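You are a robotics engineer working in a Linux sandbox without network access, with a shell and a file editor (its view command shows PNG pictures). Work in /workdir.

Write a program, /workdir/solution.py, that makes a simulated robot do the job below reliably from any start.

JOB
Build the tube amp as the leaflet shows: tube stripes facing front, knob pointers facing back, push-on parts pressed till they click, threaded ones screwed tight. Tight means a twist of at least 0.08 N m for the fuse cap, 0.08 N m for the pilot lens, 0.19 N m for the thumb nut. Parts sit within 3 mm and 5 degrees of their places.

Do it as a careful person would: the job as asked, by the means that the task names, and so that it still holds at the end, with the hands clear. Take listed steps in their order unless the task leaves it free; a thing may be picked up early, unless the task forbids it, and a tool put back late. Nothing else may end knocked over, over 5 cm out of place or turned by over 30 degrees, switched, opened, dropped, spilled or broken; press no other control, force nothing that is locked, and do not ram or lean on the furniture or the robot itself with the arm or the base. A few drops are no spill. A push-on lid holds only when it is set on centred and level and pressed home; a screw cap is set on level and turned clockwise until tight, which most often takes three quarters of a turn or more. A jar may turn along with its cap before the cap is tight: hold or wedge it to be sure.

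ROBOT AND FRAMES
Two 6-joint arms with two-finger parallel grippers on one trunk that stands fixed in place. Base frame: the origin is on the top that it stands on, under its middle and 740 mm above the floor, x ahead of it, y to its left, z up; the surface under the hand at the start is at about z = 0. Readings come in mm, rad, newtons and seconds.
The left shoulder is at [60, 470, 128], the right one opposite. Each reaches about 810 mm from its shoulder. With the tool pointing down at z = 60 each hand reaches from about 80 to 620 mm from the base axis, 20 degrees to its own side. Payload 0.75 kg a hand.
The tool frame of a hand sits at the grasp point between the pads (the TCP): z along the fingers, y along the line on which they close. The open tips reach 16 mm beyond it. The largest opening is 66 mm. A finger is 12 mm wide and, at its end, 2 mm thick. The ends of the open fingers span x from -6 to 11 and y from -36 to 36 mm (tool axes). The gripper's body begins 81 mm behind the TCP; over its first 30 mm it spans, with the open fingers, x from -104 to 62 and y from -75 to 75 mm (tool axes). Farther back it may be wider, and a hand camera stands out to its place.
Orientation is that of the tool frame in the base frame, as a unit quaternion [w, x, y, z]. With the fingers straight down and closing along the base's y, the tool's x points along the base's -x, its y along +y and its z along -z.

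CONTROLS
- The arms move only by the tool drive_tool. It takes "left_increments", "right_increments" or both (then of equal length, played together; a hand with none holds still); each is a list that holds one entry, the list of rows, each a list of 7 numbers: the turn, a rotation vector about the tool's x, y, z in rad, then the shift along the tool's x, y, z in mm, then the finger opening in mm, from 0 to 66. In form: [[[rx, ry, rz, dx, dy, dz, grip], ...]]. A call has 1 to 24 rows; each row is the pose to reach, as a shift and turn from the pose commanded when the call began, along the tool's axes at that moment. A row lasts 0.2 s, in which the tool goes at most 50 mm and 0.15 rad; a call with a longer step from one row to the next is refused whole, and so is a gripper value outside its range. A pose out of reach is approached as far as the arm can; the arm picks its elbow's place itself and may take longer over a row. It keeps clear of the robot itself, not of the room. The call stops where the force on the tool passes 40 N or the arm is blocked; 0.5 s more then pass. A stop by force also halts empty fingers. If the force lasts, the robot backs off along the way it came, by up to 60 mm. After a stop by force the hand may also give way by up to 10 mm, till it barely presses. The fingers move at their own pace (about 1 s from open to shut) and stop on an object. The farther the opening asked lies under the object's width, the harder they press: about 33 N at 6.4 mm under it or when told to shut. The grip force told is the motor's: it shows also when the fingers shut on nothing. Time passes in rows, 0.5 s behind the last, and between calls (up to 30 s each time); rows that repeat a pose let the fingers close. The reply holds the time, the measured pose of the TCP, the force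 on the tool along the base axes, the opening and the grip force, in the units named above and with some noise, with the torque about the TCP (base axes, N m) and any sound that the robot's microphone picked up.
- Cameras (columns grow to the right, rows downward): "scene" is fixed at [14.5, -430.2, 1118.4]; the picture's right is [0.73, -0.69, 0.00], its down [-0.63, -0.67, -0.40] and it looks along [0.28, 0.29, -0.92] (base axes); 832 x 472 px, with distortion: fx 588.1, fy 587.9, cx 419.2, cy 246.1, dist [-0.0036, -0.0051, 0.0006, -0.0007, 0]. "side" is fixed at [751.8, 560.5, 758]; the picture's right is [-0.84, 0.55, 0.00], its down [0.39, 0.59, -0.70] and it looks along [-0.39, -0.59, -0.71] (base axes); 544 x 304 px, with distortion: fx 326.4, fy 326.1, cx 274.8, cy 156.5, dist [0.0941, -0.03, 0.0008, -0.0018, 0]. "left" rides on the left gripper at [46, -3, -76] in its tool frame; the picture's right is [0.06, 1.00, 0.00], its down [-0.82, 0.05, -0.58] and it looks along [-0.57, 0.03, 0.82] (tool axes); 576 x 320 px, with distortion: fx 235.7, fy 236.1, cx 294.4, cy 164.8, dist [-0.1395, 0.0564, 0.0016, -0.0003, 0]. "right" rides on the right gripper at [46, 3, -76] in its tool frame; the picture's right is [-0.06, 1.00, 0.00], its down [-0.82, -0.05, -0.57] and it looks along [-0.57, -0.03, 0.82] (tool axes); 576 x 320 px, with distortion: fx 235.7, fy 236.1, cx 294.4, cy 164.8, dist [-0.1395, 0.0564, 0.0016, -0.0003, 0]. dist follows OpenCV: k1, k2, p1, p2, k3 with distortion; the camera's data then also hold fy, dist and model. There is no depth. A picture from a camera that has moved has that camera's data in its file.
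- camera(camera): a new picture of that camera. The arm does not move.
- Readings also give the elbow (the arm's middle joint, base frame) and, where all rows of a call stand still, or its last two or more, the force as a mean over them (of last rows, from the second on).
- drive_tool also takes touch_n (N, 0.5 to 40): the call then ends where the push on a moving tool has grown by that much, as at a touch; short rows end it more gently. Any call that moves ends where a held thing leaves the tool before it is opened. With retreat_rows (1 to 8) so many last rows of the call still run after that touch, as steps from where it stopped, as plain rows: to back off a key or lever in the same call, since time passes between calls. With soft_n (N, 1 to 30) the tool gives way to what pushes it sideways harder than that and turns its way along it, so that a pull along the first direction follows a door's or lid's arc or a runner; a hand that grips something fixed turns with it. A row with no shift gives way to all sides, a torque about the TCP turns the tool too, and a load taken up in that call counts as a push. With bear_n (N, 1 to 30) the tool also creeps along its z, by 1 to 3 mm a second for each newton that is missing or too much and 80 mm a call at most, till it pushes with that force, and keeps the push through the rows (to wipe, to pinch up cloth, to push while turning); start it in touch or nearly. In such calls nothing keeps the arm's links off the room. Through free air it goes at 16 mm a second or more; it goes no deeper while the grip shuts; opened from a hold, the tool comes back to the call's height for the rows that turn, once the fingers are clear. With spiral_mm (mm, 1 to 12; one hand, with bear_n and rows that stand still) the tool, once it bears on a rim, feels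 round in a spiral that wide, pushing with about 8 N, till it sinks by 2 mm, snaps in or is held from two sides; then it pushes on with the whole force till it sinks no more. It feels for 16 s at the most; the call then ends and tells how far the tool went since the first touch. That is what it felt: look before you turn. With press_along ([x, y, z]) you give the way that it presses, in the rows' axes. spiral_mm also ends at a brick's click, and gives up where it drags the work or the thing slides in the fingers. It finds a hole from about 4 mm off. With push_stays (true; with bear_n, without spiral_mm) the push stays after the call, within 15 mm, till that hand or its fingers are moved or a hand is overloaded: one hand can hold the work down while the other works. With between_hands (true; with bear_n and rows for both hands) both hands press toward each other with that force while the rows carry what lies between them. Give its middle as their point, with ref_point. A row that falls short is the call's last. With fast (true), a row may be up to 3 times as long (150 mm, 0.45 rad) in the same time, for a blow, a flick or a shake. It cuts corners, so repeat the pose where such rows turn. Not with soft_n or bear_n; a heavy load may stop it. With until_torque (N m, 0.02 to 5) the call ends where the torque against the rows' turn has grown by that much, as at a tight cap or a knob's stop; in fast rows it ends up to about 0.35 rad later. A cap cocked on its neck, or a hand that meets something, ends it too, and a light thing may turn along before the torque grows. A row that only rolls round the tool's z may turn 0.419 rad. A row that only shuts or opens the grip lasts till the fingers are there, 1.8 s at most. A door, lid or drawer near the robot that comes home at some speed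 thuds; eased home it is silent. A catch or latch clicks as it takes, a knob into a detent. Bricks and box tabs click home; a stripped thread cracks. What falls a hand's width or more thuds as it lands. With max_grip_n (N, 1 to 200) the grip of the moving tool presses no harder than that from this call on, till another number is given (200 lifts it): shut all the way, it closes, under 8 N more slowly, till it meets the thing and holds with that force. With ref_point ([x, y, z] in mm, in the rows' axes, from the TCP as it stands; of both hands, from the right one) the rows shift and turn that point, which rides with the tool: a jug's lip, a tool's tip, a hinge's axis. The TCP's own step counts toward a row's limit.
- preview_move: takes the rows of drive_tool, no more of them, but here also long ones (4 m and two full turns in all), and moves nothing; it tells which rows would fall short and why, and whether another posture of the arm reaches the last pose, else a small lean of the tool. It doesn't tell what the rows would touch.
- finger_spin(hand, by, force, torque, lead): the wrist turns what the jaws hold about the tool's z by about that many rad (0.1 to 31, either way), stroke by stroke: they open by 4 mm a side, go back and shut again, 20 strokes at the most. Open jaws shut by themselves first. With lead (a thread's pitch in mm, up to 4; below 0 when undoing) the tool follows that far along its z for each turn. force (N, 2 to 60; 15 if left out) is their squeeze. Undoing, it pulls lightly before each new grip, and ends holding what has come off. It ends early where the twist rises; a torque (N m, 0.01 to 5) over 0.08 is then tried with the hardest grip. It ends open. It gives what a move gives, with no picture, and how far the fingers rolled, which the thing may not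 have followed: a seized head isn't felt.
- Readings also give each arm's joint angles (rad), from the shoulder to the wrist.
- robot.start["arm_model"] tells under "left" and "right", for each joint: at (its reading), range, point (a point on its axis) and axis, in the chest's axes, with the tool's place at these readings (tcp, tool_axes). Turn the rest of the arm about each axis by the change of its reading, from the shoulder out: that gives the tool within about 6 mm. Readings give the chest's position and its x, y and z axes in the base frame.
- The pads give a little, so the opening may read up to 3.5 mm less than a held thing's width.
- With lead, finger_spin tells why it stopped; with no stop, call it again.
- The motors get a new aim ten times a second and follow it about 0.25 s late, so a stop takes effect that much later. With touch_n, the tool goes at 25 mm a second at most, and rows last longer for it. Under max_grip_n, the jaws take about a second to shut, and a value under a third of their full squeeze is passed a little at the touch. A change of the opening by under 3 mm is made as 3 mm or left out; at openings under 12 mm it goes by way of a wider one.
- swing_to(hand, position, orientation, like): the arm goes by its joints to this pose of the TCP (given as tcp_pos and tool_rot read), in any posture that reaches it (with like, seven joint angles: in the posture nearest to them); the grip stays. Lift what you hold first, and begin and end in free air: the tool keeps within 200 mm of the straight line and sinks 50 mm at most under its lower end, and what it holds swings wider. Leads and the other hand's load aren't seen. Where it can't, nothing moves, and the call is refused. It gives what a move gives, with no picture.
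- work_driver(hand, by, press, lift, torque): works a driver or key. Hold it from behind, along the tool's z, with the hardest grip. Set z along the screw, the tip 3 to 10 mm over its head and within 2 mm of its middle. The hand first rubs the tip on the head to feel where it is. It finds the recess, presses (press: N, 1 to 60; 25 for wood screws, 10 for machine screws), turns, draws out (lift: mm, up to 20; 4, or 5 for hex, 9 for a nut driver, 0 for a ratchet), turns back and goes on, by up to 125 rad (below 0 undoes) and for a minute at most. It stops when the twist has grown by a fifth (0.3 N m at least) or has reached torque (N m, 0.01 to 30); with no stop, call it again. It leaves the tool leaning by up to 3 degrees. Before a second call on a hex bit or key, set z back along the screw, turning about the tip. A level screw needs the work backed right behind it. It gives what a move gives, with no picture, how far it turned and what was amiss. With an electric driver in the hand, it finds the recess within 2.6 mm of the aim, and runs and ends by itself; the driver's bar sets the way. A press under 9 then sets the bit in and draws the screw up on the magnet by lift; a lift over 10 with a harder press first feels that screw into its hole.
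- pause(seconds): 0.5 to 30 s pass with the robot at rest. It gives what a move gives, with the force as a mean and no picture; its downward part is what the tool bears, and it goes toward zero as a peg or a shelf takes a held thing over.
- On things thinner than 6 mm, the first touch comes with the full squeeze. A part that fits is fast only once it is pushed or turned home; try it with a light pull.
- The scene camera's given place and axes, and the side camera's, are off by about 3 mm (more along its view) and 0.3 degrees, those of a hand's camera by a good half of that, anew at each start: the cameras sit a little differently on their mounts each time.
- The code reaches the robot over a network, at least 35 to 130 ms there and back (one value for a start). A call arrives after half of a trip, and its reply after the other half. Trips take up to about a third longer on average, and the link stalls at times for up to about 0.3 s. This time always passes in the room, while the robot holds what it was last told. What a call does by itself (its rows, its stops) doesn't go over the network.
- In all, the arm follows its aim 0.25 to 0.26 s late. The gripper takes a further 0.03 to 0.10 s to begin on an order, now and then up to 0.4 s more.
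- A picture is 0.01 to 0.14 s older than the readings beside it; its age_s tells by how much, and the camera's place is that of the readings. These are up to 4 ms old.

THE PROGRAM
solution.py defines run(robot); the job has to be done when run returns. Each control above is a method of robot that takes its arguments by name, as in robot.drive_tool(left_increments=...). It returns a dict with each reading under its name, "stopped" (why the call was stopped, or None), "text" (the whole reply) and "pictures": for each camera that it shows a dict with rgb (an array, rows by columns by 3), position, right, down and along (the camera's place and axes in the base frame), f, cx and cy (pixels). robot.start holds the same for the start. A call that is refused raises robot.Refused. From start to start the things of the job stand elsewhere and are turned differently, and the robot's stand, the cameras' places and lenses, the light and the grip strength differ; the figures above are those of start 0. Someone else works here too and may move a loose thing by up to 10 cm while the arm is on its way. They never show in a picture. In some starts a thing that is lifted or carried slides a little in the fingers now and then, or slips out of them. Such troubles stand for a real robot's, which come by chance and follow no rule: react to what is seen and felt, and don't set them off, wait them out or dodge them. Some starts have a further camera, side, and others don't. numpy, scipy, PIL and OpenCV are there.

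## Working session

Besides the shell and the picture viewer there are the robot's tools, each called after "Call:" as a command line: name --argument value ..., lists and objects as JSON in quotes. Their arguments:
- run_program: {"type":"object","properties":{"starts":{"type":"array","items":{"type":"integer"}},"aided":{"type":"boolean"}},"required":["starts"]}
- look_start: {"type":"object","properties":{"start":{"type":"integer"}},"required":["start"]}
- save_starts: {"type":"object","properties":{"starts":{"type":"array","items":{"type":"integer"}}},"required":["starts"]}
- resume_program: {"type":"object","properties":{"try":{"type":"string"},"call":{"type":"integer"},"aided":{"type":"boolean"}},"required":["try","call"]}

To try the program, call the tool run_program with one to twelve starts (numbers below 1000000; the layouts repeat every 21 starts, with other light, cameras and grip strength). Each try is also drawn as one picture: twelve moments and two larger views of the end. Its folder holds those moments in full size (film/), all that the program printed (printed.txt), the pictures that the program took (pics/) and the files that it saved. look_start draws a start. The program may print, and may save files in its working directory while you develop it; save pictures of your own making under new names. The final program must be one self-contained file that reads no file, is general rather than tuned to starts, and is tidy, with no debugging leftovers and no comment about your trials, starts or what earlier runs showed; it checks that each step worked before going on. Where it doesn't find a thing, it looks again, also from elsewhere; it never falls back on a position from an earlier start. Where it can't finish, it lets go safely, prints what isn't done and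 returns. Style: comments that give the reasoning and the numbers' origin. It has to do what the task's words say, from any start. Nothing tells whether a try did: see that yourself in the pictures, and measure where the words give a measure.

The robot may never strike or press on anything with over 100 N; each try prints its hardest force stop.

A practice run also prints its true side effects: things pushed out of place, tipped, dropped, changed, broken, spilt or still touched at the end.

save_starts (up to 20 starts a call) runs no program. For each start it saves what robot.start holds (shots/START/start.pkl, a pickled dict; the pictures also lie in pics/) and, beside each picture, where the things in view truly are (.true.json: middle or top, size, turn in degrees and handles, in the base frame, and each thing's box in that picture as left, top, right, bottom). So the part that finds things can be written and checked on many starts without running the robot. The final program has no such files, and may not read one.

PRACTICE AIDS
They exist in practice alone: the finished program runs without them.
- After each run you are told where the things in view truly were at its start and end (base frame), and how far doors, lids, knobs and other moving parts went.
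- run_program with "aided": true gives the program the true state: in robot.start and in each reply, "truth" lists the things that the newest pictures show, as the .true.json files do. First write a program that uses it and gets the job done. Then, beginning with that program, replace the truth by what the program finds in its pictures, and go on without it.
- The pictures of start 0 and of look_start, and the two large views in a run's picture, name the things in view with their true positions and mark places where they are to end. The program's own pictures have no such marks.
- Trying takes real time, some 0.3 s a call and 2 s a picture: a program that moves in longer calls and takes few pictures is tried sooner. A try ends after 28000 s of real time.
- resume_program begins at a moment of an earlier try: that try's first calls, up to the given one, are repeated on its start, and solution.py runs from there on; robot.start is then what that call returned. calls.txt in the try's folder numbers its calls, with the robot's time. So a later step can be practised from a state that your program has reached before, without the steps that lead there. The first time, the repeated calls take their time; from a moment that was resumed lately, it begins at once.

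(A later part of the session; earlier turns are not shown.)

```bash
cd /workdir && ls && wc -l src/*.py x/*.py && ls runs
```

```text
ba.py
ba2.pkl
ba2.py
body.py
build.py
cal.pkl
cal2.pkl
cam0.py
chassis_p.pkl
core.py
dv.py
em.py
kin0.py
lib0.py
pics
poses.pkl
pr.sh
runs
sheet.py
shots
solution.py
src
start0
t1.py
t2.py
t3.py
t4.py
t5.py
t6.py
t7.py
t8.py
t9.py
tt.py
v
x
  167 src/a_geometry.py
   89 src/b_body.py
  150 src/c_view.py
  102 src/d_chassis.py
  135 src/e_arm.py
   98 src/f_cell.py
  137 x/base.py
   64 x/cal.py
    5 x/e1.py
   14 x/e2.py
   39 x/e3.py
 1000 total
003_start2
004_start2
005_start2
006_start15
007_start15
008_start4
009_start2
010_start0
010_start1
010_start9
011_start4
012_start4
013_start4
014_start4
015_start0
```

```bash
cd /workdir && cat src/a_geometry.py src/b_body.py src/c_view.py
```

```text
"""Builds the tube amp of the leaflet with two arms.

Units are mm, rad, N and s. A pose is a 4 x 4 matrix; "world" is the base frame as the cameras see it.
"""
import itertools
from dataclasses import dataclass, field

import cv2
import numpy as np
from scipy.spatial.transform import Rotation

# ------------------------------------------------------------------------------------------------
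# Geometry
# ------------------------------------------------------------------------------------------------

X, Y, Z = np.eye(3)
rad = np.radians
norm = np.linalg.norm
inv = np.linalg.inv


class Trouble(Exception):
    """A step did not work; its caller may try it again in another way."""


def unit(v):
    return v / np.maximum(norm(v, axis=-1, keepdims=True), 1e-12)


def angle_between(a, b):
    return np.arccos(np.clip((unit(a) * unit(b)).sum(-1), -1, 1))


def wrap(angle):
    return (angle + np.pi) % (2 * np.pi) - np.pi


def pose(position=(0, 0, 0), rotation=np.eye(3)):
    """One pose, or a stack of them."""
    position = np.asarray(position, float)
    out = np.zeros(np.broadcast_shapes(position.shape[:-1], rotation.shape[:-2]) + (4, 4))
    out[..., :3, :3], out[..., :3, 3], out[..., 3, 3] = rotation, position, 1
    return out


def shift(x=0.0, y=0.0, z=0.0):
    return pose(np.stack(np.broadcast_arrays(x, y, z), -1))


def rotation(vector):
    vector = np.asarray(vector, float)
    return Rotation.from_rotvec(vector.reshape(-1, 3)).as_matrix().reshape(vector.shape[:-1] + (3, 3))


def rotation_vector(matrix):
    return Rotation.from_matrix(matrix.reshape(-1, 3, 3)).as_rotvec().reshape(matrix.shape[:-2] + (3,))


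def turn(axis, angle):
    return pose(rotation=rotation(np.multiply.outer(angle, axis)))


def apply(frame, points):
    return np.asarray(points, float) @ np.swapaxes(frame[..., :3, :3], -1, -2) + frame[..., None, :3, 3]


def place_of(frame):
    return frame[..., :3, 3]


def axis_of(frame):
    return frame[..., :3, 2]


def yaw_of(frame):
    return np.arctan2(frame[..., 1, 0], frame[..., 0, 0])


def nudged(frame, twist):
    """The frame turned about its own origin and shifted, by (turn, shift) along the outer axes."""
    twist = np.asarray(twist, float)
    return pose(place_of(frame) + twist[..., 3:], rotation(twist[..., :3]) @ frame[..., :3, :3])


def twist_between(start, end):
    """The (turn, shift) for which nudged(start, ...) is end."""
    turned = rotation_vector(end[..., :3, :3] @ np.swapaxes(start[..., :3, :3], -1, -2))
    return np.concatenate([turned, place_of(end) - place_of(start)], -1)


def aligned(frame, direction):
    """The frame with its z turned onto the direction by the shortest way."""
    about = np.cross(axis_of(frame), direction)
    return nudged(frame, np.r_[unit(about) * angle_between(axis_of(frame), direction), 0, 0, 0])


def skew(v):
    return np.array([[0, -v[2], v[1]], [v[2], 0, -v[0]], [-v[1], v[0], 0]])


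def carried(offset):
    """Maps a twist at one point of a rigid body to the twist at a point that far from it."""
    out = np.eye(6)
    out[3:, :3] = -skew(offset)
    return out


def spread(degrees, mm):
    """A twist's covariance from the standard deviations of its turn and shift."""
    return np.diag(np.r_[rad(np.broadcast_to(degrees, 3)), np.broadcast_to(mm, 3)] ** 2)


@dataclass(eq=False)
class Solid:
    """A box, or a cylinder along its z, centred on its frame."""
    frame: np.ndarray
    half: np.ndarray
    round: bool = False

    def moved(self, frame):
        return Solid(frame @ self.frame, self.half, self.round)

    def local(self, points):
        return (points - place_of(self.frame)) @ self.frame[:3, :3]

    def distance(self, points):
        """Signed distance of the points from the surface."""
        p = np.abs(self.local(points))
        if self.round:
            over = np.stack([np.hypot(p[..., 0], p[..., 1]), p[..., 2]], -1) - self.half[1:]
        else:
            over = p - self.half
        return norm(np.maximum(over, 0), axis=-1) + np.minimum(over.max(-1), 0)

    def hides(self, points, eye, grow=0.0):
        """Whether the line of sight from the eye passes through the solid before it reaches each point."""
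        start, half = self.local(eye), self.half + grow
        ray = self.local(points) - start + 1e-9
        ends = np.stack([(-half - start) / ray, (half - start) / ray])
        enter, leave = ends.min(0).max(-1), ends.max(0).min(-1)
        if self.round:
            a, b = (ray[..., :2] ** 2).sum(-1), ray[..., :2] @ start[:2]
            root = np.sqrt(np.maximum(b * b - a * (start[:2] @ start[:2] - half[0] ** 2), 0))
            enter, leave = np.maximum(enter, (-b - root) / a), np.minimum(leave, (-b + root) / a)
        return (enter < leave) & (leave > 0) & ((1 - enter) * norm(ray, axis=-1) > 1.5 + 3 * max(grow, 0))


def box(xs, ys, zs):
    spans = np.array([xs, ys, zs], float)
    return Solid(pose(spans.mean(1)), np.abs(spans[:, 1] - spans[:, 0]) / 2)


def cylinder(x, y, zs, radius):
    return Solid(shift(x, y, np.mean(zs)), np.array([radius, radius, abs(zs[1] - zs[0]) / 2]), True)


def clearance(solids, centres, radii):
    """The least gap between the solids and each set of spheres (centres: ... x n x 3)."""
    flat = centres.reshape(-1, 3)
    low, high = flat.min(0) - np.max(radii) - 25, flat.max(0) + np.max(radii) + 25
    gap = np.full(centres.shape[:-2], 25.0)  # larger gaps all count the same
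    for solid in solids:
        reach = np.abs(solid.frame[:3, :3]) @ solid.half
        if np.all(place_of(solid.frame) + reach > low) and np.all(place_of(solid.frame) - reach < high):
            gap = np.minimum(gap, (solid.distance(centres) - radii).min(-1))
    return gap


# ------------------------------------------------------------------------------------------------
# The arms' and hands' shape
# ------------------------------------------------------------------------------------------------

# Link lengths as in robot.start["arm_model"], taken at zero angles: the upper arm has a crank.
UPPER_ARM, CRANK, FOREARM, WRIST_TO_TCP = np.hypot(59.55, 300), np.arctan2(59.55, 300), 300.0, 199.8
JOINT_AXES = (Z, Y, Y, Z, Y, Z)
JOINT_LINKS = ((0, 0, 0), (0, 0, 0), (59.55, 0, 300), (0, 0, 200), (0, 0, 100), (0, 0, WRIST_TO_TCP))
# Inside the true ranges by about 0.12 rad, and away from the stretched elbow and the straight wrist.
JOINT_LOW = np.array([-2.0, -1.2, 0.45, -2.9, 0.22, -2.92])
JOINT_HIGH = np.array([2.0, 1.10, 2.9, 2.9, 2.08, 2.92])
HAND_DOWN = turn(Y, np.pi)
FULL_OPENING = 66.0
TIP = 16.0  # the finger tips reach this far beyond the TCP

# A finger's sections from tip to root, measured in pictures of one hand taken by the other:
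# z, x from, x to, and the inner and outer face counted from the tip's inner face.
FINGER = np.array([[16, -4, 8, 0, 2], [0, -8, 13, 1, 8], [-14, -12, 17, 2.5, 14], [-34, -20, 22, 4, 22],
                   [-55, -29, 32, 6, 27], [-78, -24, 26, 6, 27]], float)


def joint_frames(shoulder, joints):
    """The frame after each joint; the last one is the tool's."""
    frames, frame = [], pose(shoulder)
    for i, (axis, link) in enumerate(zip(JOINT_AXES, JOINT_LINKS)):
        frame = frame @ pose(link) @ turn(axis, joints[..., i])
        frames.append(frame)
    return frames


def jacobian(shoulder, joints):
    """The tool's twist for a small turn of each joint."""
    frames = joint_frames(shoulder, joints)
    axes = np.array([frame[:3, :3] @ axis for frame, axis in zip(frames, JOINT_AXES)])
    levers = place_of(frames[-1]) - np.array([place_of(frame) for frame in frames])
    return np.hstack([axes, np.cross(axes, levers)]).T


def solve_joints(shoulder, tool):
    """Joint angles for the tool's poses with the elbow up and the wrist bent down; nan where out of reach."""
    x, y, z = np.moveaxis(place_of(tool) - WRIST_TO_TCP * axis_of(tool) - shoulder, -1, 0)
    out, far = np.hypot(x, y), np.sqrt(x * x + y * y + z * z)
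    with np.errstate(invalid="ignore"):
        lift = np.arctan2(out, z) - CRANK - np.arccos((UPPER_ARM ** 2 + far ** 2 - FOREARM ** 2) / (2 * UPPER_ARM * far))
        elbow = np.pi + CRANK - np.arccos((UPPER_ARM ** 2 + FOREARM ** 2 - far ** 2) / (2 * UPPER_ARM * FOREARM))
    waist = np.arctan2(y, x)
    m = turn(Y, -np.nan_to_num(lift + elbow)) @ turn(Z, -waist) @ tool
    return np.stack([waist, lift, elbow, np.arctan2(m[..., 1, 2], m[..., 0, 2]),
                     np.arccos(np.clip(m[..., 2, 2], -1, 1)), np.arctan2(m[..., 2, 1], -m[..., 2, 0])], -1)


def joint_slack(joints):
    """How far the tightest joint is inside its working range; below zero if it is outside."""
    return np.nan_to_num(np.minimum(joints - JOINT_LOW, JOINT_HIGH - joints).min(-1), nan=-1.0)


def finger_spheres():
    """One finger, filled with spheres: rows of x, y from the inner face, z and radius."""
    rows = []
    for z in (15, 12, 8, 3, -3, -11, -21, -33, -47, -64):
        x0, x1, inner, outer = (np.interp(z, FINGER[::-1, 0], FINGER[::-1, i]) for i in range(1, 5))
        radius = (outer - inner) / 2
        count = int(np.clip(np.ceil((x1 - x0) / (2 * radius)), 3, 4))
        rows += [(x, inner + radius, z, radius) for x in np.linspace(x0 + radius, x1 - radius, count)]
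    return np.array(rows)


FINGER_SPHERES = finger_spheres()
# Rail, hand camera, camera bracket opposite it and wrist, within the task's bounds of the gripper's body.
BODY_SPHERES = np.array([(x, y, -95, 19) for x in (-22, 11) for y in np.linspace(-60, 60, 7)]
                        + [(32, 0, -86, 12), (49, 0, -85, 15), (-50, 0, -116, 18), (-66, 0, -116, 20)]
                        + [(x, y, z, 17) for x, z in ((-88, -102), (-80, -124)) for y in (-9, 9)]
                        + [(0, 0, z, 37) for z in (-125, -150, -175, -200)], float)


def hand_spheres(opening):
    """The hand as spheres in tool axes: rows of x, y, z and radius."""
    finger = FINGER_SPHERES + [0, opening / 2, 0, 0]
    return np.vstack([finger, finger * [1, -1, 1, 1], BODY_SPHERES])


def arm_spheres(shoulder, joints):
    """Centres and radii of spheres that cover the forearm and the upper arm."""
    frames = joint_frames(shoulder, joints)
    root, elbow, wrist = (place_of(frames[i])[..., None, :] for i in (1, 2, 4))
    along = np.linspace(0, 1, 8)[:, None]
    return np.concatenate([root + along * (elbow - root), elbow + along * (wrist - elbow)], -2), np.full(16, 42.0)


# ------------------------------------------------------------------------------------------------
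# Pictures, and fitting the edges of a model to them
# ------------------------------------------------------------------------------------------------

def ring(x, y, z, radius, polarity=0, count=28):
    """Edge points of a level circle. An edge point is a row of position, tangent and polarity:
    +1 where the picture gets lighter outward, -1 where darker, 0 where that depends on the light."""
    a = np.linspace(0, 2 * np.pi, count, endpoint=False)
    c, s, zero = np.cos(a), np.sin(a), np.zeros(count)
    return np.c_[x + radius * c, y + radius * s, z + zero, -s, c, zero, polarity + zero]


def line(start, end, polarity=0, count=25):
    """Edge points of a straight line; "outward" is to its right, seen from above."""
    tangent = unit(np.subtract(end, start, dtype=float))
    return np.c_[np.linspace(start, end, count), np.tile(tangent, (count, 1)), np.full(count, polarity)]


def moved_edges(frame, edges):
    return np.c_[apply(frame, edges[:, :3]), edges[:, 3:6] @ frame[:3, :3].T, edges[:, 6]]


def camera_pose(picture):
    axes = np.array([picture["right"], picture["down"], picture["along"]], float).T
    return pose(picture["position"], rotation(rotation_vector(axes)))


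class View:
    """A picture with its lens and the camera's pose in the world."""

    def __init__(self, picture):
        self.frame = camera_pose(picture)
        self.rgb = np.asarray(picture["rgb"], np.float32)
        self.height, self.width = self.rgb.shape[:2]
        self.focal = np.array([picture["f"], picture.get("fy", picture["f"])], float)
        self.centre = np.array([picture["cx"], picture["cy"]], float)
        self.dist = np.array(picture.get("dist", np.zeros(5)), float)
        self.blocked = np.zeros(self.rgb.shape[:2], bool)
        # In logarithms an edge is as strong in the shade as in the light; the 25 keeps the grain of black down.
        self.log = cv2.GaussianBlur(np.log(self.rgb + 25), (0, 0), 0.7)
        self.grey = self.log.mean(2)

    @property
    def eye(self):
        return place_of(self.frame)

    def pixels(self, local):
        """Pixels of points given in the camera's axes; far outside the picture if they can't be seen."""
        depth = np.maximum(local[..., 2], 1e-3)
        x, y = local[..., 0] / depth, local[..., 1] / depth
        k1, k2, p1, p2, k3 = self.dist
        r2 = np.minimum(x * x + y * y, 4.0)  # the lens polynomial holds only within the picture
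        gain = 1 + r2 * (k1 + r2 * (k2 + r2 * k3))
        bent = np.stack([x * gain + 2 * p1 * x * y + p2 * (r2 + 2 * x * x),
                         y * gain + 2 * p2 * x * y + p1 * (r2 + 2 * y * y)], -1)
        return np.clip(bent * self.focal + self.centre, -5000, 5000)

    def project(self, points, frame=None):
        frame = self.frame if frame is None else frame
        return self.pixels((points - frame[..., None, :3, 3]) @ frame[..., :3, :3])

    def lookup(self, image, uv):
        """The image's values at the nearest pixels."""
        return image[np.clip(np.rint(uv[..., 1]), 0, self.height - 1).astype(int),
                     np.clip(np.rint(uv[..., 0]), 0, self.width - 1).astype(int)]

    def shows(self, uv):
        """Whether these pixels are in the picture and not covered by the hand's own fingers."""
        inside = (uv > 2).all(-1) & (uv[..., 0] < self.width - 3) & (uv[..., 1] < self.height - 3)
        return inside & ~self.lookup(self.blocked, uv)

    def sees(self, points, solids=(), grow=0.0):
        seen = self.shows(self.project(points))
        for solid in solids:
            seen[seen] = ~solid.hides(points[seen], self.eye, grow)
        return seen

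    def block_fingers(self, tool_in_camera, opening):
        """Masks the fingers, with three pixels to spare for the camera's mounting error."""
        mask = np.zeros(self.blocked.shape, np.uint8)
        for side in (-1, 1):
            rings = np.array([[(x, side * (opening / 2 + y), z) for x in (x0, x1) for y in (inner, outer)]
                              for z, x0, x1, inner, outer in FINGER])
            steps = np.linspace(rings[:-1], rings[1:], 5, axis=1).reshape(-1, 4, 3)
            for corners in np.concatenate([steps[:-1], steps[1:]], 1):
                local = apply(tool_in_camera, corners)
                if local[:, 2].min() > 5:
                    cv2.fillConvexPoly(mask, cv2.convexHull(np.rint(self.pixels(local)).astype(np.int32)), 1)
        self.blocked = cv2.dilate(mask, np.ones((7, 7), np.uint8)) > 0

    def normals(self, edges, frame=None):
        """Pixels of the edge points and the picture's directions across the edges."""
        uv = self.project(edges[..., :3], frame)
        along = unit(self.project(edges[..., :3] + 0.2 * edges[..., 3:6], frame) - uv)
        return uv, np.stack([-along[..., 1], along[..., 0]], -1)

    def slopes(self, blur):
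        """The direction of the strongest change of colour at each pixel, at full length only for clear edges."""
        smooth = cv2.GaussianBlur(self.log, (0, 0), blur)
        both = np.stack([cv2.Sobel(smooth, -1, 1, 0), cv2.Sobel(smooth, -1, 0, 1)], -1) / 8
        channel = (both ** 2).sum(-1).argmax(-1)
        best = np.take_along_axis(both, channel[..., None, None], 2)[:, :, 0]
        best /= norm(best, axis=-1, keepdims=True) + 0.02
        best[self.blocked] = best[[0, -1]] = best[:, [0, -1]] = 0
        return best

    def agreement(self, slopes, uv, across, polarity):
        """About 1 for an edge point on a picture's edge of its direction, about 0 anywhere else."""
        slope = self.lookup(slopes, uv)
        crossing = (slope * across).sum(-1)
        return np.where(polarity == 0, 2 * np.abs(crossing) - 1.27 * norm(slope, axis=-1), crossing * polarity)

    def find_edges(self, edges, reach):
        """Seeks each edge point across its edge, preferring near ones. Gives which were found, where, and the normals."""
        uv, across = self.normals(edges)
        steps = np.arange(-reach - 1, reach + 1.01, 0.5)
        grid = (uv[:, None] + steps[:, None] * across[:, None]).astype(np.float32)
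        profile = cv2.remap(self.log, grid[..., 0], grid[..., 1], cv2.INTER_CUBIC, borderMode=cv2.BORDER_REPLICATE)
        change = profile[:, 2:] - profile[:, :-2]
        strength = norm(change, axis=2) * (change.sum(2) * edges[:, 6:7] >= 0)
        before, here, after, steps = strength[:, :-2], strength[:, 1:-1], strength[:, 2:], steps[2:-2]
        score = np.where((here > before) & (here >= after), np.minimum(here, 0.25), 0) * np.exp(-0.85 * (steps / reach) ** 2)
        best = np.arange(len(edges)), score.argmax(1)
        fraction = 0.25 * (before[best] - after[best]) / np.minimum(before[best] - 2 * here[best] + after[best], -1e-6)
        found = score[best] > 0.035
        return found, (uv + (steps[best[1]] + fraction)[:, None] * across)[found], across[found]

    def find_dots(self, points, reach):
        """Seeks small dark dots. Gives which were found, and where."""
        darkness = cv2.GaussianBlur(self.grey, (0, 0), 2.2) - cv2.GaussianBlur(self.grey, (0, 0), 0.6)
        steps = np.arange(-reach, reach + 0.01, 0.25)
        offsets = np.stack(np.meshgrid(steps, steps), -1).reshape(-1, 2)
        grid = (self.project(points)[:, None] + offsets).astype(np.float32)
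        values = cv2.remap(darkness, grid[..., 0], grid[..., 1], cv2.INTER_CUBIC)
        best = values.argmax(1)
        found = (np.abs(offsets[best]).max(1) < reach) & (values.max(1) > 0.025)
        return found, grid[np.arange(len(points)), best][found]


def robust_step(residuals, size, prior_offset, prior_weight, scale, noise=1.0):
    """One Gauss-Newton step for `size` unknowns with a prior, in which far-off residuals count little.
    residuals(step) gives pixels for a stack of steps. Returns the step and the information in the residuals."""
    table = residuals(np.vstack([np.zeros(size), 1e-4 * np.eye(size)]))
    slope = (table[0] - table[1:]).T / 1e-4
    weight = 1 / (1 + (table[0] / scale) ** 2) / noise ** 2
    information = slope.T @ (slope * weight[:, None])
    return np.linalg.solve(information + prior_weight,
                           slope.T @ (weight * table[0]) - prior_weight @ prior_offset), information
```

```bash
cd /workdir && cat src/d_chassis.py src/e_arm.py src/f_cell.py
```

```text
# ------------------------------------------------------------------------------------------------
# The chassis, which is the yardstick for all cameras
# ------------------------------------------------------------------------------------------------

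# Its frame lies on the table under the middle octal socket; x runs to the right and y to the back.
# The sizes come from a bundle adjustment of hand-camera pictures together with the arms' kinematics.
PLATE = 56.0
FUSE_AT, LENS_AT = (-155.0, -82.0), (157.0, -82.0)
KNOBS_AT = [(x, -72.0) for x in (34.0, 73.0, 112.0)]
SMALL_AT = [(x, -60.0) for x in (-104.0, -58.0, -12.0)]
CLAMPS_AT = [(x, 74.0) for x in (-29.0, 29.0)]
OCTALS_AT = [(x, 0.0) for x in (-58.0, 0.0, 58.0)]
POSTS_AT = [(x, 0.0) for x in (-104.0, 104.0)]
FUSE_TOP, LENS_TOP, SHAFT_TOP, SMALL_TOP, CLAMP_TOP, OCTAL_TOP = 79.0, 66.0, 70.0, 64.5, 68.0, 71.0
POST_TOP, STUD_TOP = 160.0, 180.0

CHASSIS_EDGES = np.vstack(
    [ring(*at, OCTAL_TOP - 0.55, 17.8, 0, 40) for at in OCTALS_AT]
    + [ring(*at, SMALL_TOP, 12.1, -1) for at in SMALL_AT] + [ring(*at, SMALL_TOP - 1, 6.2, 1, 20) for at in SMALL_AT]
    + [ring(*at, CLAMP_TOP, 15.7, 1, 36) for at in CLAMPS_AT]
    + [ring(*FUSE_AT, FUSE_TOP, 8.9, 0, 20), ring(*LENS_AT, LENS_TOP - 0.4, 10, 0, 20), ring(*LENS_AT, LENS_TOP, 7.5, 0, 20),
       line((-178.8, 105, 53.5), (-178.8, -105, 53.5), -1), line((178.8, -105, 53.5), (178.8, 105, 53.5), -1),
       line((170, 110.1, 52), (-170, 110.1, 52), -1, 40), line((-170, -110.1, 52), (170, -110.1, 52), -1, 40)])
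# Printed dots round the knob shafts, and the octal sockets' pin holes but for the two beside the keyway.
CHASSIS_DOTS = np.array(
    [(x + 16.2 * np.sin(a), y + 16.2 * np.cos(a), PLATE) for x, y in KNOBS_AT for a in rad(np.arange(-135, 136, 27))]
    + [(x + 8.9 * np.cos(a), y + 8.9 * np.sin(a), OCTAL_TOP) for x, y in OCTALS_AT for a in rad(np.arange(-22.5, 203, 45))])
CHASSIS_BODY = box((-184, 184), (-110, 110), (0, PLATE))
CHASSIS_FITTINGS = (
    [box((side * 88, side * 171), (63, 96), (PLATE, PLATE + 62)) for side in (-1, 1)]
    + [box((side * 99, side * 160), (50, 108), (PLATE, PLATE + 54)) for side in (-1, 1)]
    + [cylinder(*at, (PLATE, POST_TOP), 7) for at in POSTS_AT] + [cylinder(*at, (POST_TOP, STUD_TOP), 3) for at in POSTS_AT]
    + [cylinder(*at, (PLATE, OCTAL_TOP), 18) for at in OCTALS_AT] + [cylinder(*at, (PLATE, SMALL_TOP), 12) for at in SMALL_AT]
    + [cylinder(*at, (PLATE, CLAMP_TOP), 18) for at in CLAMPS_AT] + [cylinder(*at, (PLATE, SHAFT_TOP), 3) for at in KNOBS_AT]
    + [cylinder(*FUSE_AT, (PLATE, FUSE_TOP), 9), cylinder(*LENS_AT, (PLATE, LENS_TOP), 10)])


def find_chassis(view):
    """Searches the whole table in a fixed camera's picture. Gives the chassis's frame and how well it fits."""
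    edges = CHASSIS_EDGES[::3]

    def best_of(xs, ys, yaws, slopes):
        x, y = (grid.ravel() for grid in np.meshgrid(xs, ys))
        results = []
        for yaw in yaws:
            turned = moved_edges(turn(Z, yaw), edges)
            uv, across = view.normals(turned, shift(-x, -y) @ view.frame)
            score = view.agreement(slopes, uv, across, edges[:, 6]).mean(-1)
            results.append((score.max(), x[score.argmax()], y[score.argmax()], yaw))
        return sorted(results, reverse=True)

    coarse, fine, near = view.slopes(2.0), view.slopes(1.0), np.arange(-8, 8.1, 2)
    rough = best_of(np.arange(160, 500, 8), np.arange(-220, 130, 8), rad(np.arange(0, 360, 4)), coarse)
    score, x, y, yaw = max(best_of(x + near, y + near, yaw + rad(np.arange(-3, 3.1)), fine)[0] for _, x, y, yaw in rough[:6])
    return shift(x, y) @ turn(Z, yaw), score


def track(view, edges, dots, covariance, solids):
    """Moves the view's camera till the fixed edges and dots meet the picture's, from a prior of that covariance.
    Gives the information that the picture holds on the camera's twist, or None if it does not fit."""
    prior, weight = view.frame, inv(covariance)
    edges = edges[view.sees(edges[:, :3], solids)]
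    dots = dots[view.sees(dots, solids) & (norm(dots - view.eye, axis=1) < 1.25 * view.focal[0])]  # farther ones are under 2 px
    if len(edges) < 40:
        return None

    # The less is known, the more poses are drawn from the prior; each is also slid across the picture.
    draws = np.random.default_rng(0).multivariate_normal(np.zeros(6), covariance, 300)
    blur = np.median(np.std(view.project(edges[:, :3], nudged(prior, draws[:30])), axis=0).max(-1))
    guesses = nudged(prior, np.vstack([np.zeros(6), draws[:int(np.clip(blur ** 2, 0, 300))]]))
    reach = int(np.clip(2 * blur, 4, 12)) // 2 * 2
    slides = np.mgrid[-reach:reach + 1:2, -reach:reach + 1:2].reshape(2, -1).T
    slopes, some, starts = view.slopes(1.3), edges[::1 + len(edges) // 200], []
    for guess, uv, across in zip(guesses, *view.normals(some, guesses)):
        score = view.agreement(slopes, uv + slides[:, None], across, some[:, 6]).mean(-1)
        starts.append((score.max(), guess, uv + slides[score.argmax()]))

    results = []
    for _, view.frame, wanted in sorted(starts, key=lambda start: -start[0])[:5]:
        step, _ = robust_step(lambda d: (wanted - view.project(some[:, :3], nudged(view.frame, d))).reshape(len(d), -1),
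                              6, np.zeros(6), weight, 1e3)
        view.frame = nudged(view.frame, step)
        for reach in (5, 4, 3, 2, 2):
            on_edge, edge_uv, across = view.find_edges(edges, reach)
            on_dot, dot_uv = view.find_dots(dots, min(reach, 3)) if len(dots) else ([], np.zeros((0, 2)))

            def residuals(d):
                frames = nudged(view.frame, d)
                return np.hstack([((edge_uv - view.project(edges[on_edge, :3], frames)) * across).sum(-1),
                                  1.5 * (dot_uv - view.project(dots[on_dot], frames)).reshape(len(d), -1)])
            for _ in range(3):
                step, information = robust_step(residuals, 6, twist_between(prior, view.frame), weight, 0.3 * reach)
                view.frame = nudged(view.frame, step)
        results.append(((np.abs(residuals(np.zeros((1, 6)))) < 0.7).sum(), view.frame, information))
    hits, view.frame, information = max(results, key=lambda result: result[0])
    view.fit = hits / (len(edges) + 2 * len(dots)), hits
    if hits < 40 or view.fit[0] < 0.5:  # right fits hit 60 to 90 percent of the points, wrong ones under 40
        view.frame = prior
        return None
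    return information



# ------------------------------------------------------------------------------------------------
# An arm: where it truly is, and how to get it where it should be
# ------------------------------------------------------------------------------------------------

# A joint comes to rest this far behind its command (friction) and this far below it (weight).
FRICTION = np.array([2.7, 15.0, 6.0, 2.5, 3.2, 3.4]) * 1e-3
SAG = np.array([0.0, 14.0, 5.0, 0.0, 3.0, 0.0]) * 1e-3
# What the readings leave open, as standard deviations: the joints' zeros, the twist of the arm's stand
# against the chassis as the scene camera has placed it, and the twist of the camera on its mount.
ERROR_SIZES = np.r_[rad([0.8, 0.5, 0.7, 2.0, 2.5, 3.0]), rad([0.2, 0.2, 0.6]), 6, 6, 1, rad([0.17] * 3), 1.3, 1.3, 1.8]
ROW_TURN, ROW_SHIFT, ROWS = 0.14, 46.0, 20  # under drive_tool's limits, and a call stays under half a turn


class Arm:
    """Joint angles here are those read; poses are true ones, as far as the pictures have taught the errors."""

    def __init__(self, robot, side):
        self.robot, self.side = robot, side
        model = robot.start["arm_model"][side]
        self.shoulder = np.add(robot.start["chest position"], model["point"][1])
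        self.errors, self.doubt = np.zeros(18), np.diag(ERROR_SIZES ** 2)
        self.friction = np.zeros(6)  # how far the command leads each joint, apart from its sag
        self.opening = FULL_OPENING
        self.note(robot.start)
        self.nominal_mount = inv(joint_frames(self.shoulder, self.joints)[-1]) @ camera_pose(robot.start["pictures"][side])

    def note(self, reply):
        """Takes over the readings of a reply."""
        w, *xyz = reply[self.side + "_tool_rot"]
        self.joints = solve_joints(self.shoulder, pose(reply[self.side + "_tcp_pos"], Rotation.from_quat([*xyz, w]).as_matrix()))
        self.width, self.force = reply[self.side + "_width"], np.array(reply[self.side + "_ft_force"])
        self.reply = reply
        return reply

    @property
    def stand(self):
        return pose(self.shoulder) @ nudged(np.eye(4), self.errors[6:12]) @ pose(-self.shoulder)

    @property
    def mount(self):
        return self.nominal_mount @ nudged(np.eye(4), self.errors[12:])

    @property
    def tool(self):
        return self.tool_at(self.joints)

    def tool_at(self, joints):
        return self.stand @ joint_frames(self.shoulder, joints + self.errors[:6])[-1]

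    def joints_for(self, tool):
        return solve_joints(self.shoulder, inv(self.stand) @ tool) - self.errors[:6]

    def error_slopes(self):
        """How each error twists the camera."""
        camera = self.tool @ self.mount
        return np.hstack([carried(place_of(camera) - place_of(self.tool)) @ jacobian(self.shoulder, self.joints + self.errors[:6]),
                          carried(place_of(camera) - self.shoulder), np.kron(np.eye(2), camera[:3, :3])])

    def learn(self, seen_camera, noise):
        """A Kalman update of the errors from a camera pose that a picture gave with that covariance."""
        before = self.errors
        for _ in range(2):
            slopes = self.error_slopes()
            gain = self.doubt @ slopes.T @ inv(slopes @ self.doubt @ slopes.T + noise)
            self.errors = before + gain @ (twist_between(self.tool @ self.mount, seen_camera) + slopes @ (self.errors - before))
        self.doubt = (np.eye(18) - gain @ slopes) @ self.doubt

    def picture(self):
        picture = self.robot.camera(camera=self.side)["pictures"][self.side]
        # The arm creeps on a little after a move, and the picture comes with the fresher reading.
        self.joints = solve_joints(self.shoulder, camera_pose(picture) @ inv(self.nominal_mount))
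        view = View(picture)
        view.frame, view.tool = self.tool @ self.mount, self.tool
        view.block_fingers(inv(self.mount), self.width)
        return view

    def drive(self, rows, **options):
        """Plays rows of turn and shift with the fingers' present order."""
        rows = np.c_[rows, np.full(len(rows), self.opening)]
        return self.note(self.robot.drive_tool(**{self.side + "_increments": [rows.tolist()]}, **options))

    def follow(self, path, rest=0, **options):
        """Moves through these joint angles, leading each joint by its friction. Gives why it stopped, if it did."""
        path = np.vstack([self.joints, path])
        leads = [self.friction]
        for step in np.diff(path, axis=0):
            # A step of a tenth of the friction isn't worth turning the lead round, which is itself that uncertain.
            leads.append(np.clip(leads[-1] + 10 * step, -FRICTION, FRICTION))
        commands = path + leads - SAG
        while True:
            poses = joint_frames(self.shoulder, commands)[-1]
            steps = twist_between(poses[:-1], poses[1:])
            long = np.flatnonzero((norm(steps[:, :3], axis=1) > ROW_TURN) | (norm(steps[:, 3:], axis=1) > ROW_SHIFT))
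            if not len(long):
                break
            commands = np.insert(commands, long + 1, (commands[long] + commands[long + 1]) / 2, axis=0)
        poses = np.concatenate([poses] + [poses[-1:]] * rest)
        for first in range(0, len(poses) - 1, ROWS):
            rows = inv(poses[first]) @ poses[first + 1:first + 1 + ROWS]
            stopped = self.drive(np.c_[rotation_vector(rows[:, :3, :3]), place_of(rows)], **options)["stopped"]
            if stopped:
                self.friction = np.clip(SAG, -FRICTION, FRICTION)  # the command now lies at the reading
                return stopped
        self.friction = np.clip(commands[-1] + SAG - self.joints, -FRICTION, FRICTION) * 0.3 + 0.7 * leads[-1]
        return None

    def line(self, goal, step):
        """Joint angles along the straight line to a pose."""
        twist = twist_between(self.tool, goal)
        count = int(np.ceil(max(norm(twist[3:]) / step, norm(twist[:3]) / 0.1, 1e-6)))
        path = self.joints_for(nudged(self.tool, np.linspace(0, 1, count + 1)[1:, None] * twist))
        if joint_slack(path).min() < -0.1 or np.abs(np.diff(np.vstack([self.joints, path]), axis=0)).max() > 1.0:
            raise Trouble(f"the {self.side} arm can't go straight there")
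        return path

    def glide(self, goal, step=12.0, **options):
        return self.follow(self.line(goal, step), **options)

    def settle(self, goal, point=(0, 0, 0), across=1.0, upright=1.8):
        """Goes straight to a pose and corrects till a point of the tool is within these mm of its place.
        Each move ends about 1 mm off by chance, so finer limits only mean more tries."""
        for _ in range(7):
            off = (apply(self.tool, [point]) - apply(goal, [point]))[0]
            if norm(off[:2]) < across and abs(off[2]) < upright and norm(twist_between(self.tool, goal)[:3]) < rad(1):
                return
            # The shoulder has the most friction, and leaving the height as it is mostly spares it a reversal.
            stopped = self.glide(shift(z=off[2] * (abs(off[2]) < upright)) @ goal, rest=1)
            if stopped:
                raise Trouble(f"the {self.side} arm was stopped: {stopped}")

    def set_fingers(self, opening, **options):
        self.opening = float(np.clip(opening, 0, FULL_OPENING))
        return self.drive(np.zeros((1, 6)), **options)


# ------------------------------------------------------------------------------------------------
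# The work cell: what stands where, and ways through it
# ------------------------------------------------------------------------------------------------

TABLE = box((-150, 900), (-900, 900), (-100, 0))
# The leaflet stands at the table's far right and leans back by 30 degrees.
LEAFLET = box((0, 150), (-650, -190), (0, 310)).moved(shift(508) @ turn(Y, rad(30)))


def rod(start, end, radius):
    middle = aligned(pose(np.add(start, end) / 2), np.subtract(end, start))
    return Solid(middle, np.array([radius, radius, norm(np.subtract(end, start)) / 2]), True)


class Cell:
    def __init__(self, robot):
        self.robot = robot
        self.arms = [Arm(robot, side) for side in ("left", "right")]
        self.parts = []
        self.random = np.random.default_rng(1)
        # The scene camera's pole rises from the origin; each arm stands on a foot under its shoulder.
        self.furniture = [TABLE, LEAFLET, cylinder(0, 0, (0, 90), 55), rod((0, 0, 50), robot.start["pictures"]["scene"]["position"], 35)]
        self.furniture += [cylinder(*arm.shoulder[:2], zs, radius) for arm in self.arms for zs, radius in (((0, 25), 110), ((0, 130), 75))]
        self.chassis, self.fittings = None, []

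    def place_chassis(self, frame):
        self.chassis = frame
        self.edges, self.dots = moved_edges(frame, CHASSIS_EDGES), apply(frame, CHASSIS_DOTS)
        self.fittings = [solid.moved(frame) for solid in CHASSIS_FITTINGS]
        self.furniture.append(CHASSIS_BODY.moved(frame))

    def solids(self, but=()):
        return self.furniture + self.fittings + [solid for part in self.parts if part not in but for solid in part.solids()]

    def gaps(self, arm, joints, opening, solids, load=None):
        """The least gap between the solids and the arm, its hand and its load (spheres in tool axes)."""
        spheres = hand_spheres(opening) if load is None else np.vstack([hand_spheres(opening), load])
        links, radii = arm_spheres(arm.shoulder, joints)
        return np.minimum(clearance(solids, apply(arm.tool_at(joints), spheres[:, :3]), spheres[:, 3]),
                          clearance(solids, links[..., 4:, :], radii[4:]))

    def route(self, arm, goal, solids, load=None):
        """Joint angles, a row apart, on a free way to the goal: straight if it can be, else by places high up."""
        ends = np.array([arm.joints, goal])
        # The hand strays some 10 mm from a fast path; near the ends it may be as close to things as it is there.
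        end_gaps = self.gaps(arm, ends, arm.opening, solids, load)

        def leg(start, end):
            frames = arm.tool_at(np.linspace(start, end, 13))
            steps = twist_between(frames[:-1], frames[1:])
            rows = 12 * max(norm(steps[:, :3], axis=1).max() / 0.12, norm(steps[:, 3:], axis=1).max() / 36, 0.1)
            return np.linspace(start, end, 2 * int(np.ceil(rows)) + 1)[1:]

        def free(path):
            away = norm(place_of(arm.tool_at(path))[:, None] - place_of(arm.tool_at(ends)), axis=-1)
            needed = np.minimum((end_gaps - 2 + 0.25 * away).min(1), 22)
            return np.all(self.gaps(arm, path, arm.opening, solids, load) >= needed)

        def raised(joints, height):
            """The same wrist angles with the wrist that much higher, drawn in where it must be."""
            wrist = place_of(joint_frames(arm.shoulder, joints)[4]) - arm.shoulder + height * Z
            wrist[:2] *= min(1.0, np.sqrt(max(570 ** 2 - wrist[2] ** 2, 1)) / norm(wrist[:2]))
            out = np.r_[solve_joints(np.zeros(3), pose(wrist - WRIST_TO_TCP * Z) @ HAND_DOWN)[:3], joints[3:]]
            out[4] -= (out[1:3].sum() - joints[1:3].sum()) * np.cos(joints[3])
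            return np.clip(out, JOINT_LOW, JOINT_HIGH)

        heights = sorted(itertools.product((0, 40, 90, 160), repeat=2), key=sum)
        ways = [[raised(end, height) for end, height in zip(ends, pair) if height] for pair in heights]
        for _ in range(60):
            first, last = (raised(end, self.random.uniform(20, 220)) for end in ends)
            between = first + self.random.uniform() * (last - first) + self.random.normal(0, [0.2, 0.2, 0.2, 0.3, 0.4, 0.5])
            ways.append([first, np.clip(between, JOINT_LOW, JOINT_HIGH), last])
        for stops in ways:
            stops = [arm.joints, *stops, goal]
            path = np.vstack([leg(start, end) for start, end in zip(stops, stops[1:])])
            if free(path):
                return path[1::2]
        raise Trouble(f"no free way for the {arm.side} arm")

    def look(self, arm):
        """A picture by the hand's camera. Where it shows the chassis, the arm learns its errors from it."""
        view = arm.picture()
        slopes, unmodelled = arm.error_slopes(), spread(0.08, 0.25)
        prior, predicted = slopes @ arm.doubt @ slopes.T + unmodelled, view.frame
        hiding = self.fittings + [solid for part in self.parts for solid in part.solids()]
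        information = track(view, self.edges, self.dots, 2 * prior, hiding)
        view.tracked = information is not None
        if view.tracked:
            # Takes the prior out of the fit again. Edges are never quite where a model has them, which acts
            # like a small twist of the chassis in each picture.
            alone = inv(information + 1e-3 * inv(prior))
            seen = nudged(predicted, alone @ (information + inv(2 * prior)) @ twist_between(predicted, view.frame))
            lever = carried(view.eye - place_of(self.chassis) - PLATE * Z)
            arm.learn(seen, alone + unmodelled + lever @ spread((0.25, 0.25, 0.05), 0.15) @ lever.T)
            view.frame, view.tool = arm.tool @ arm.mount, arm.tool
        return view
```

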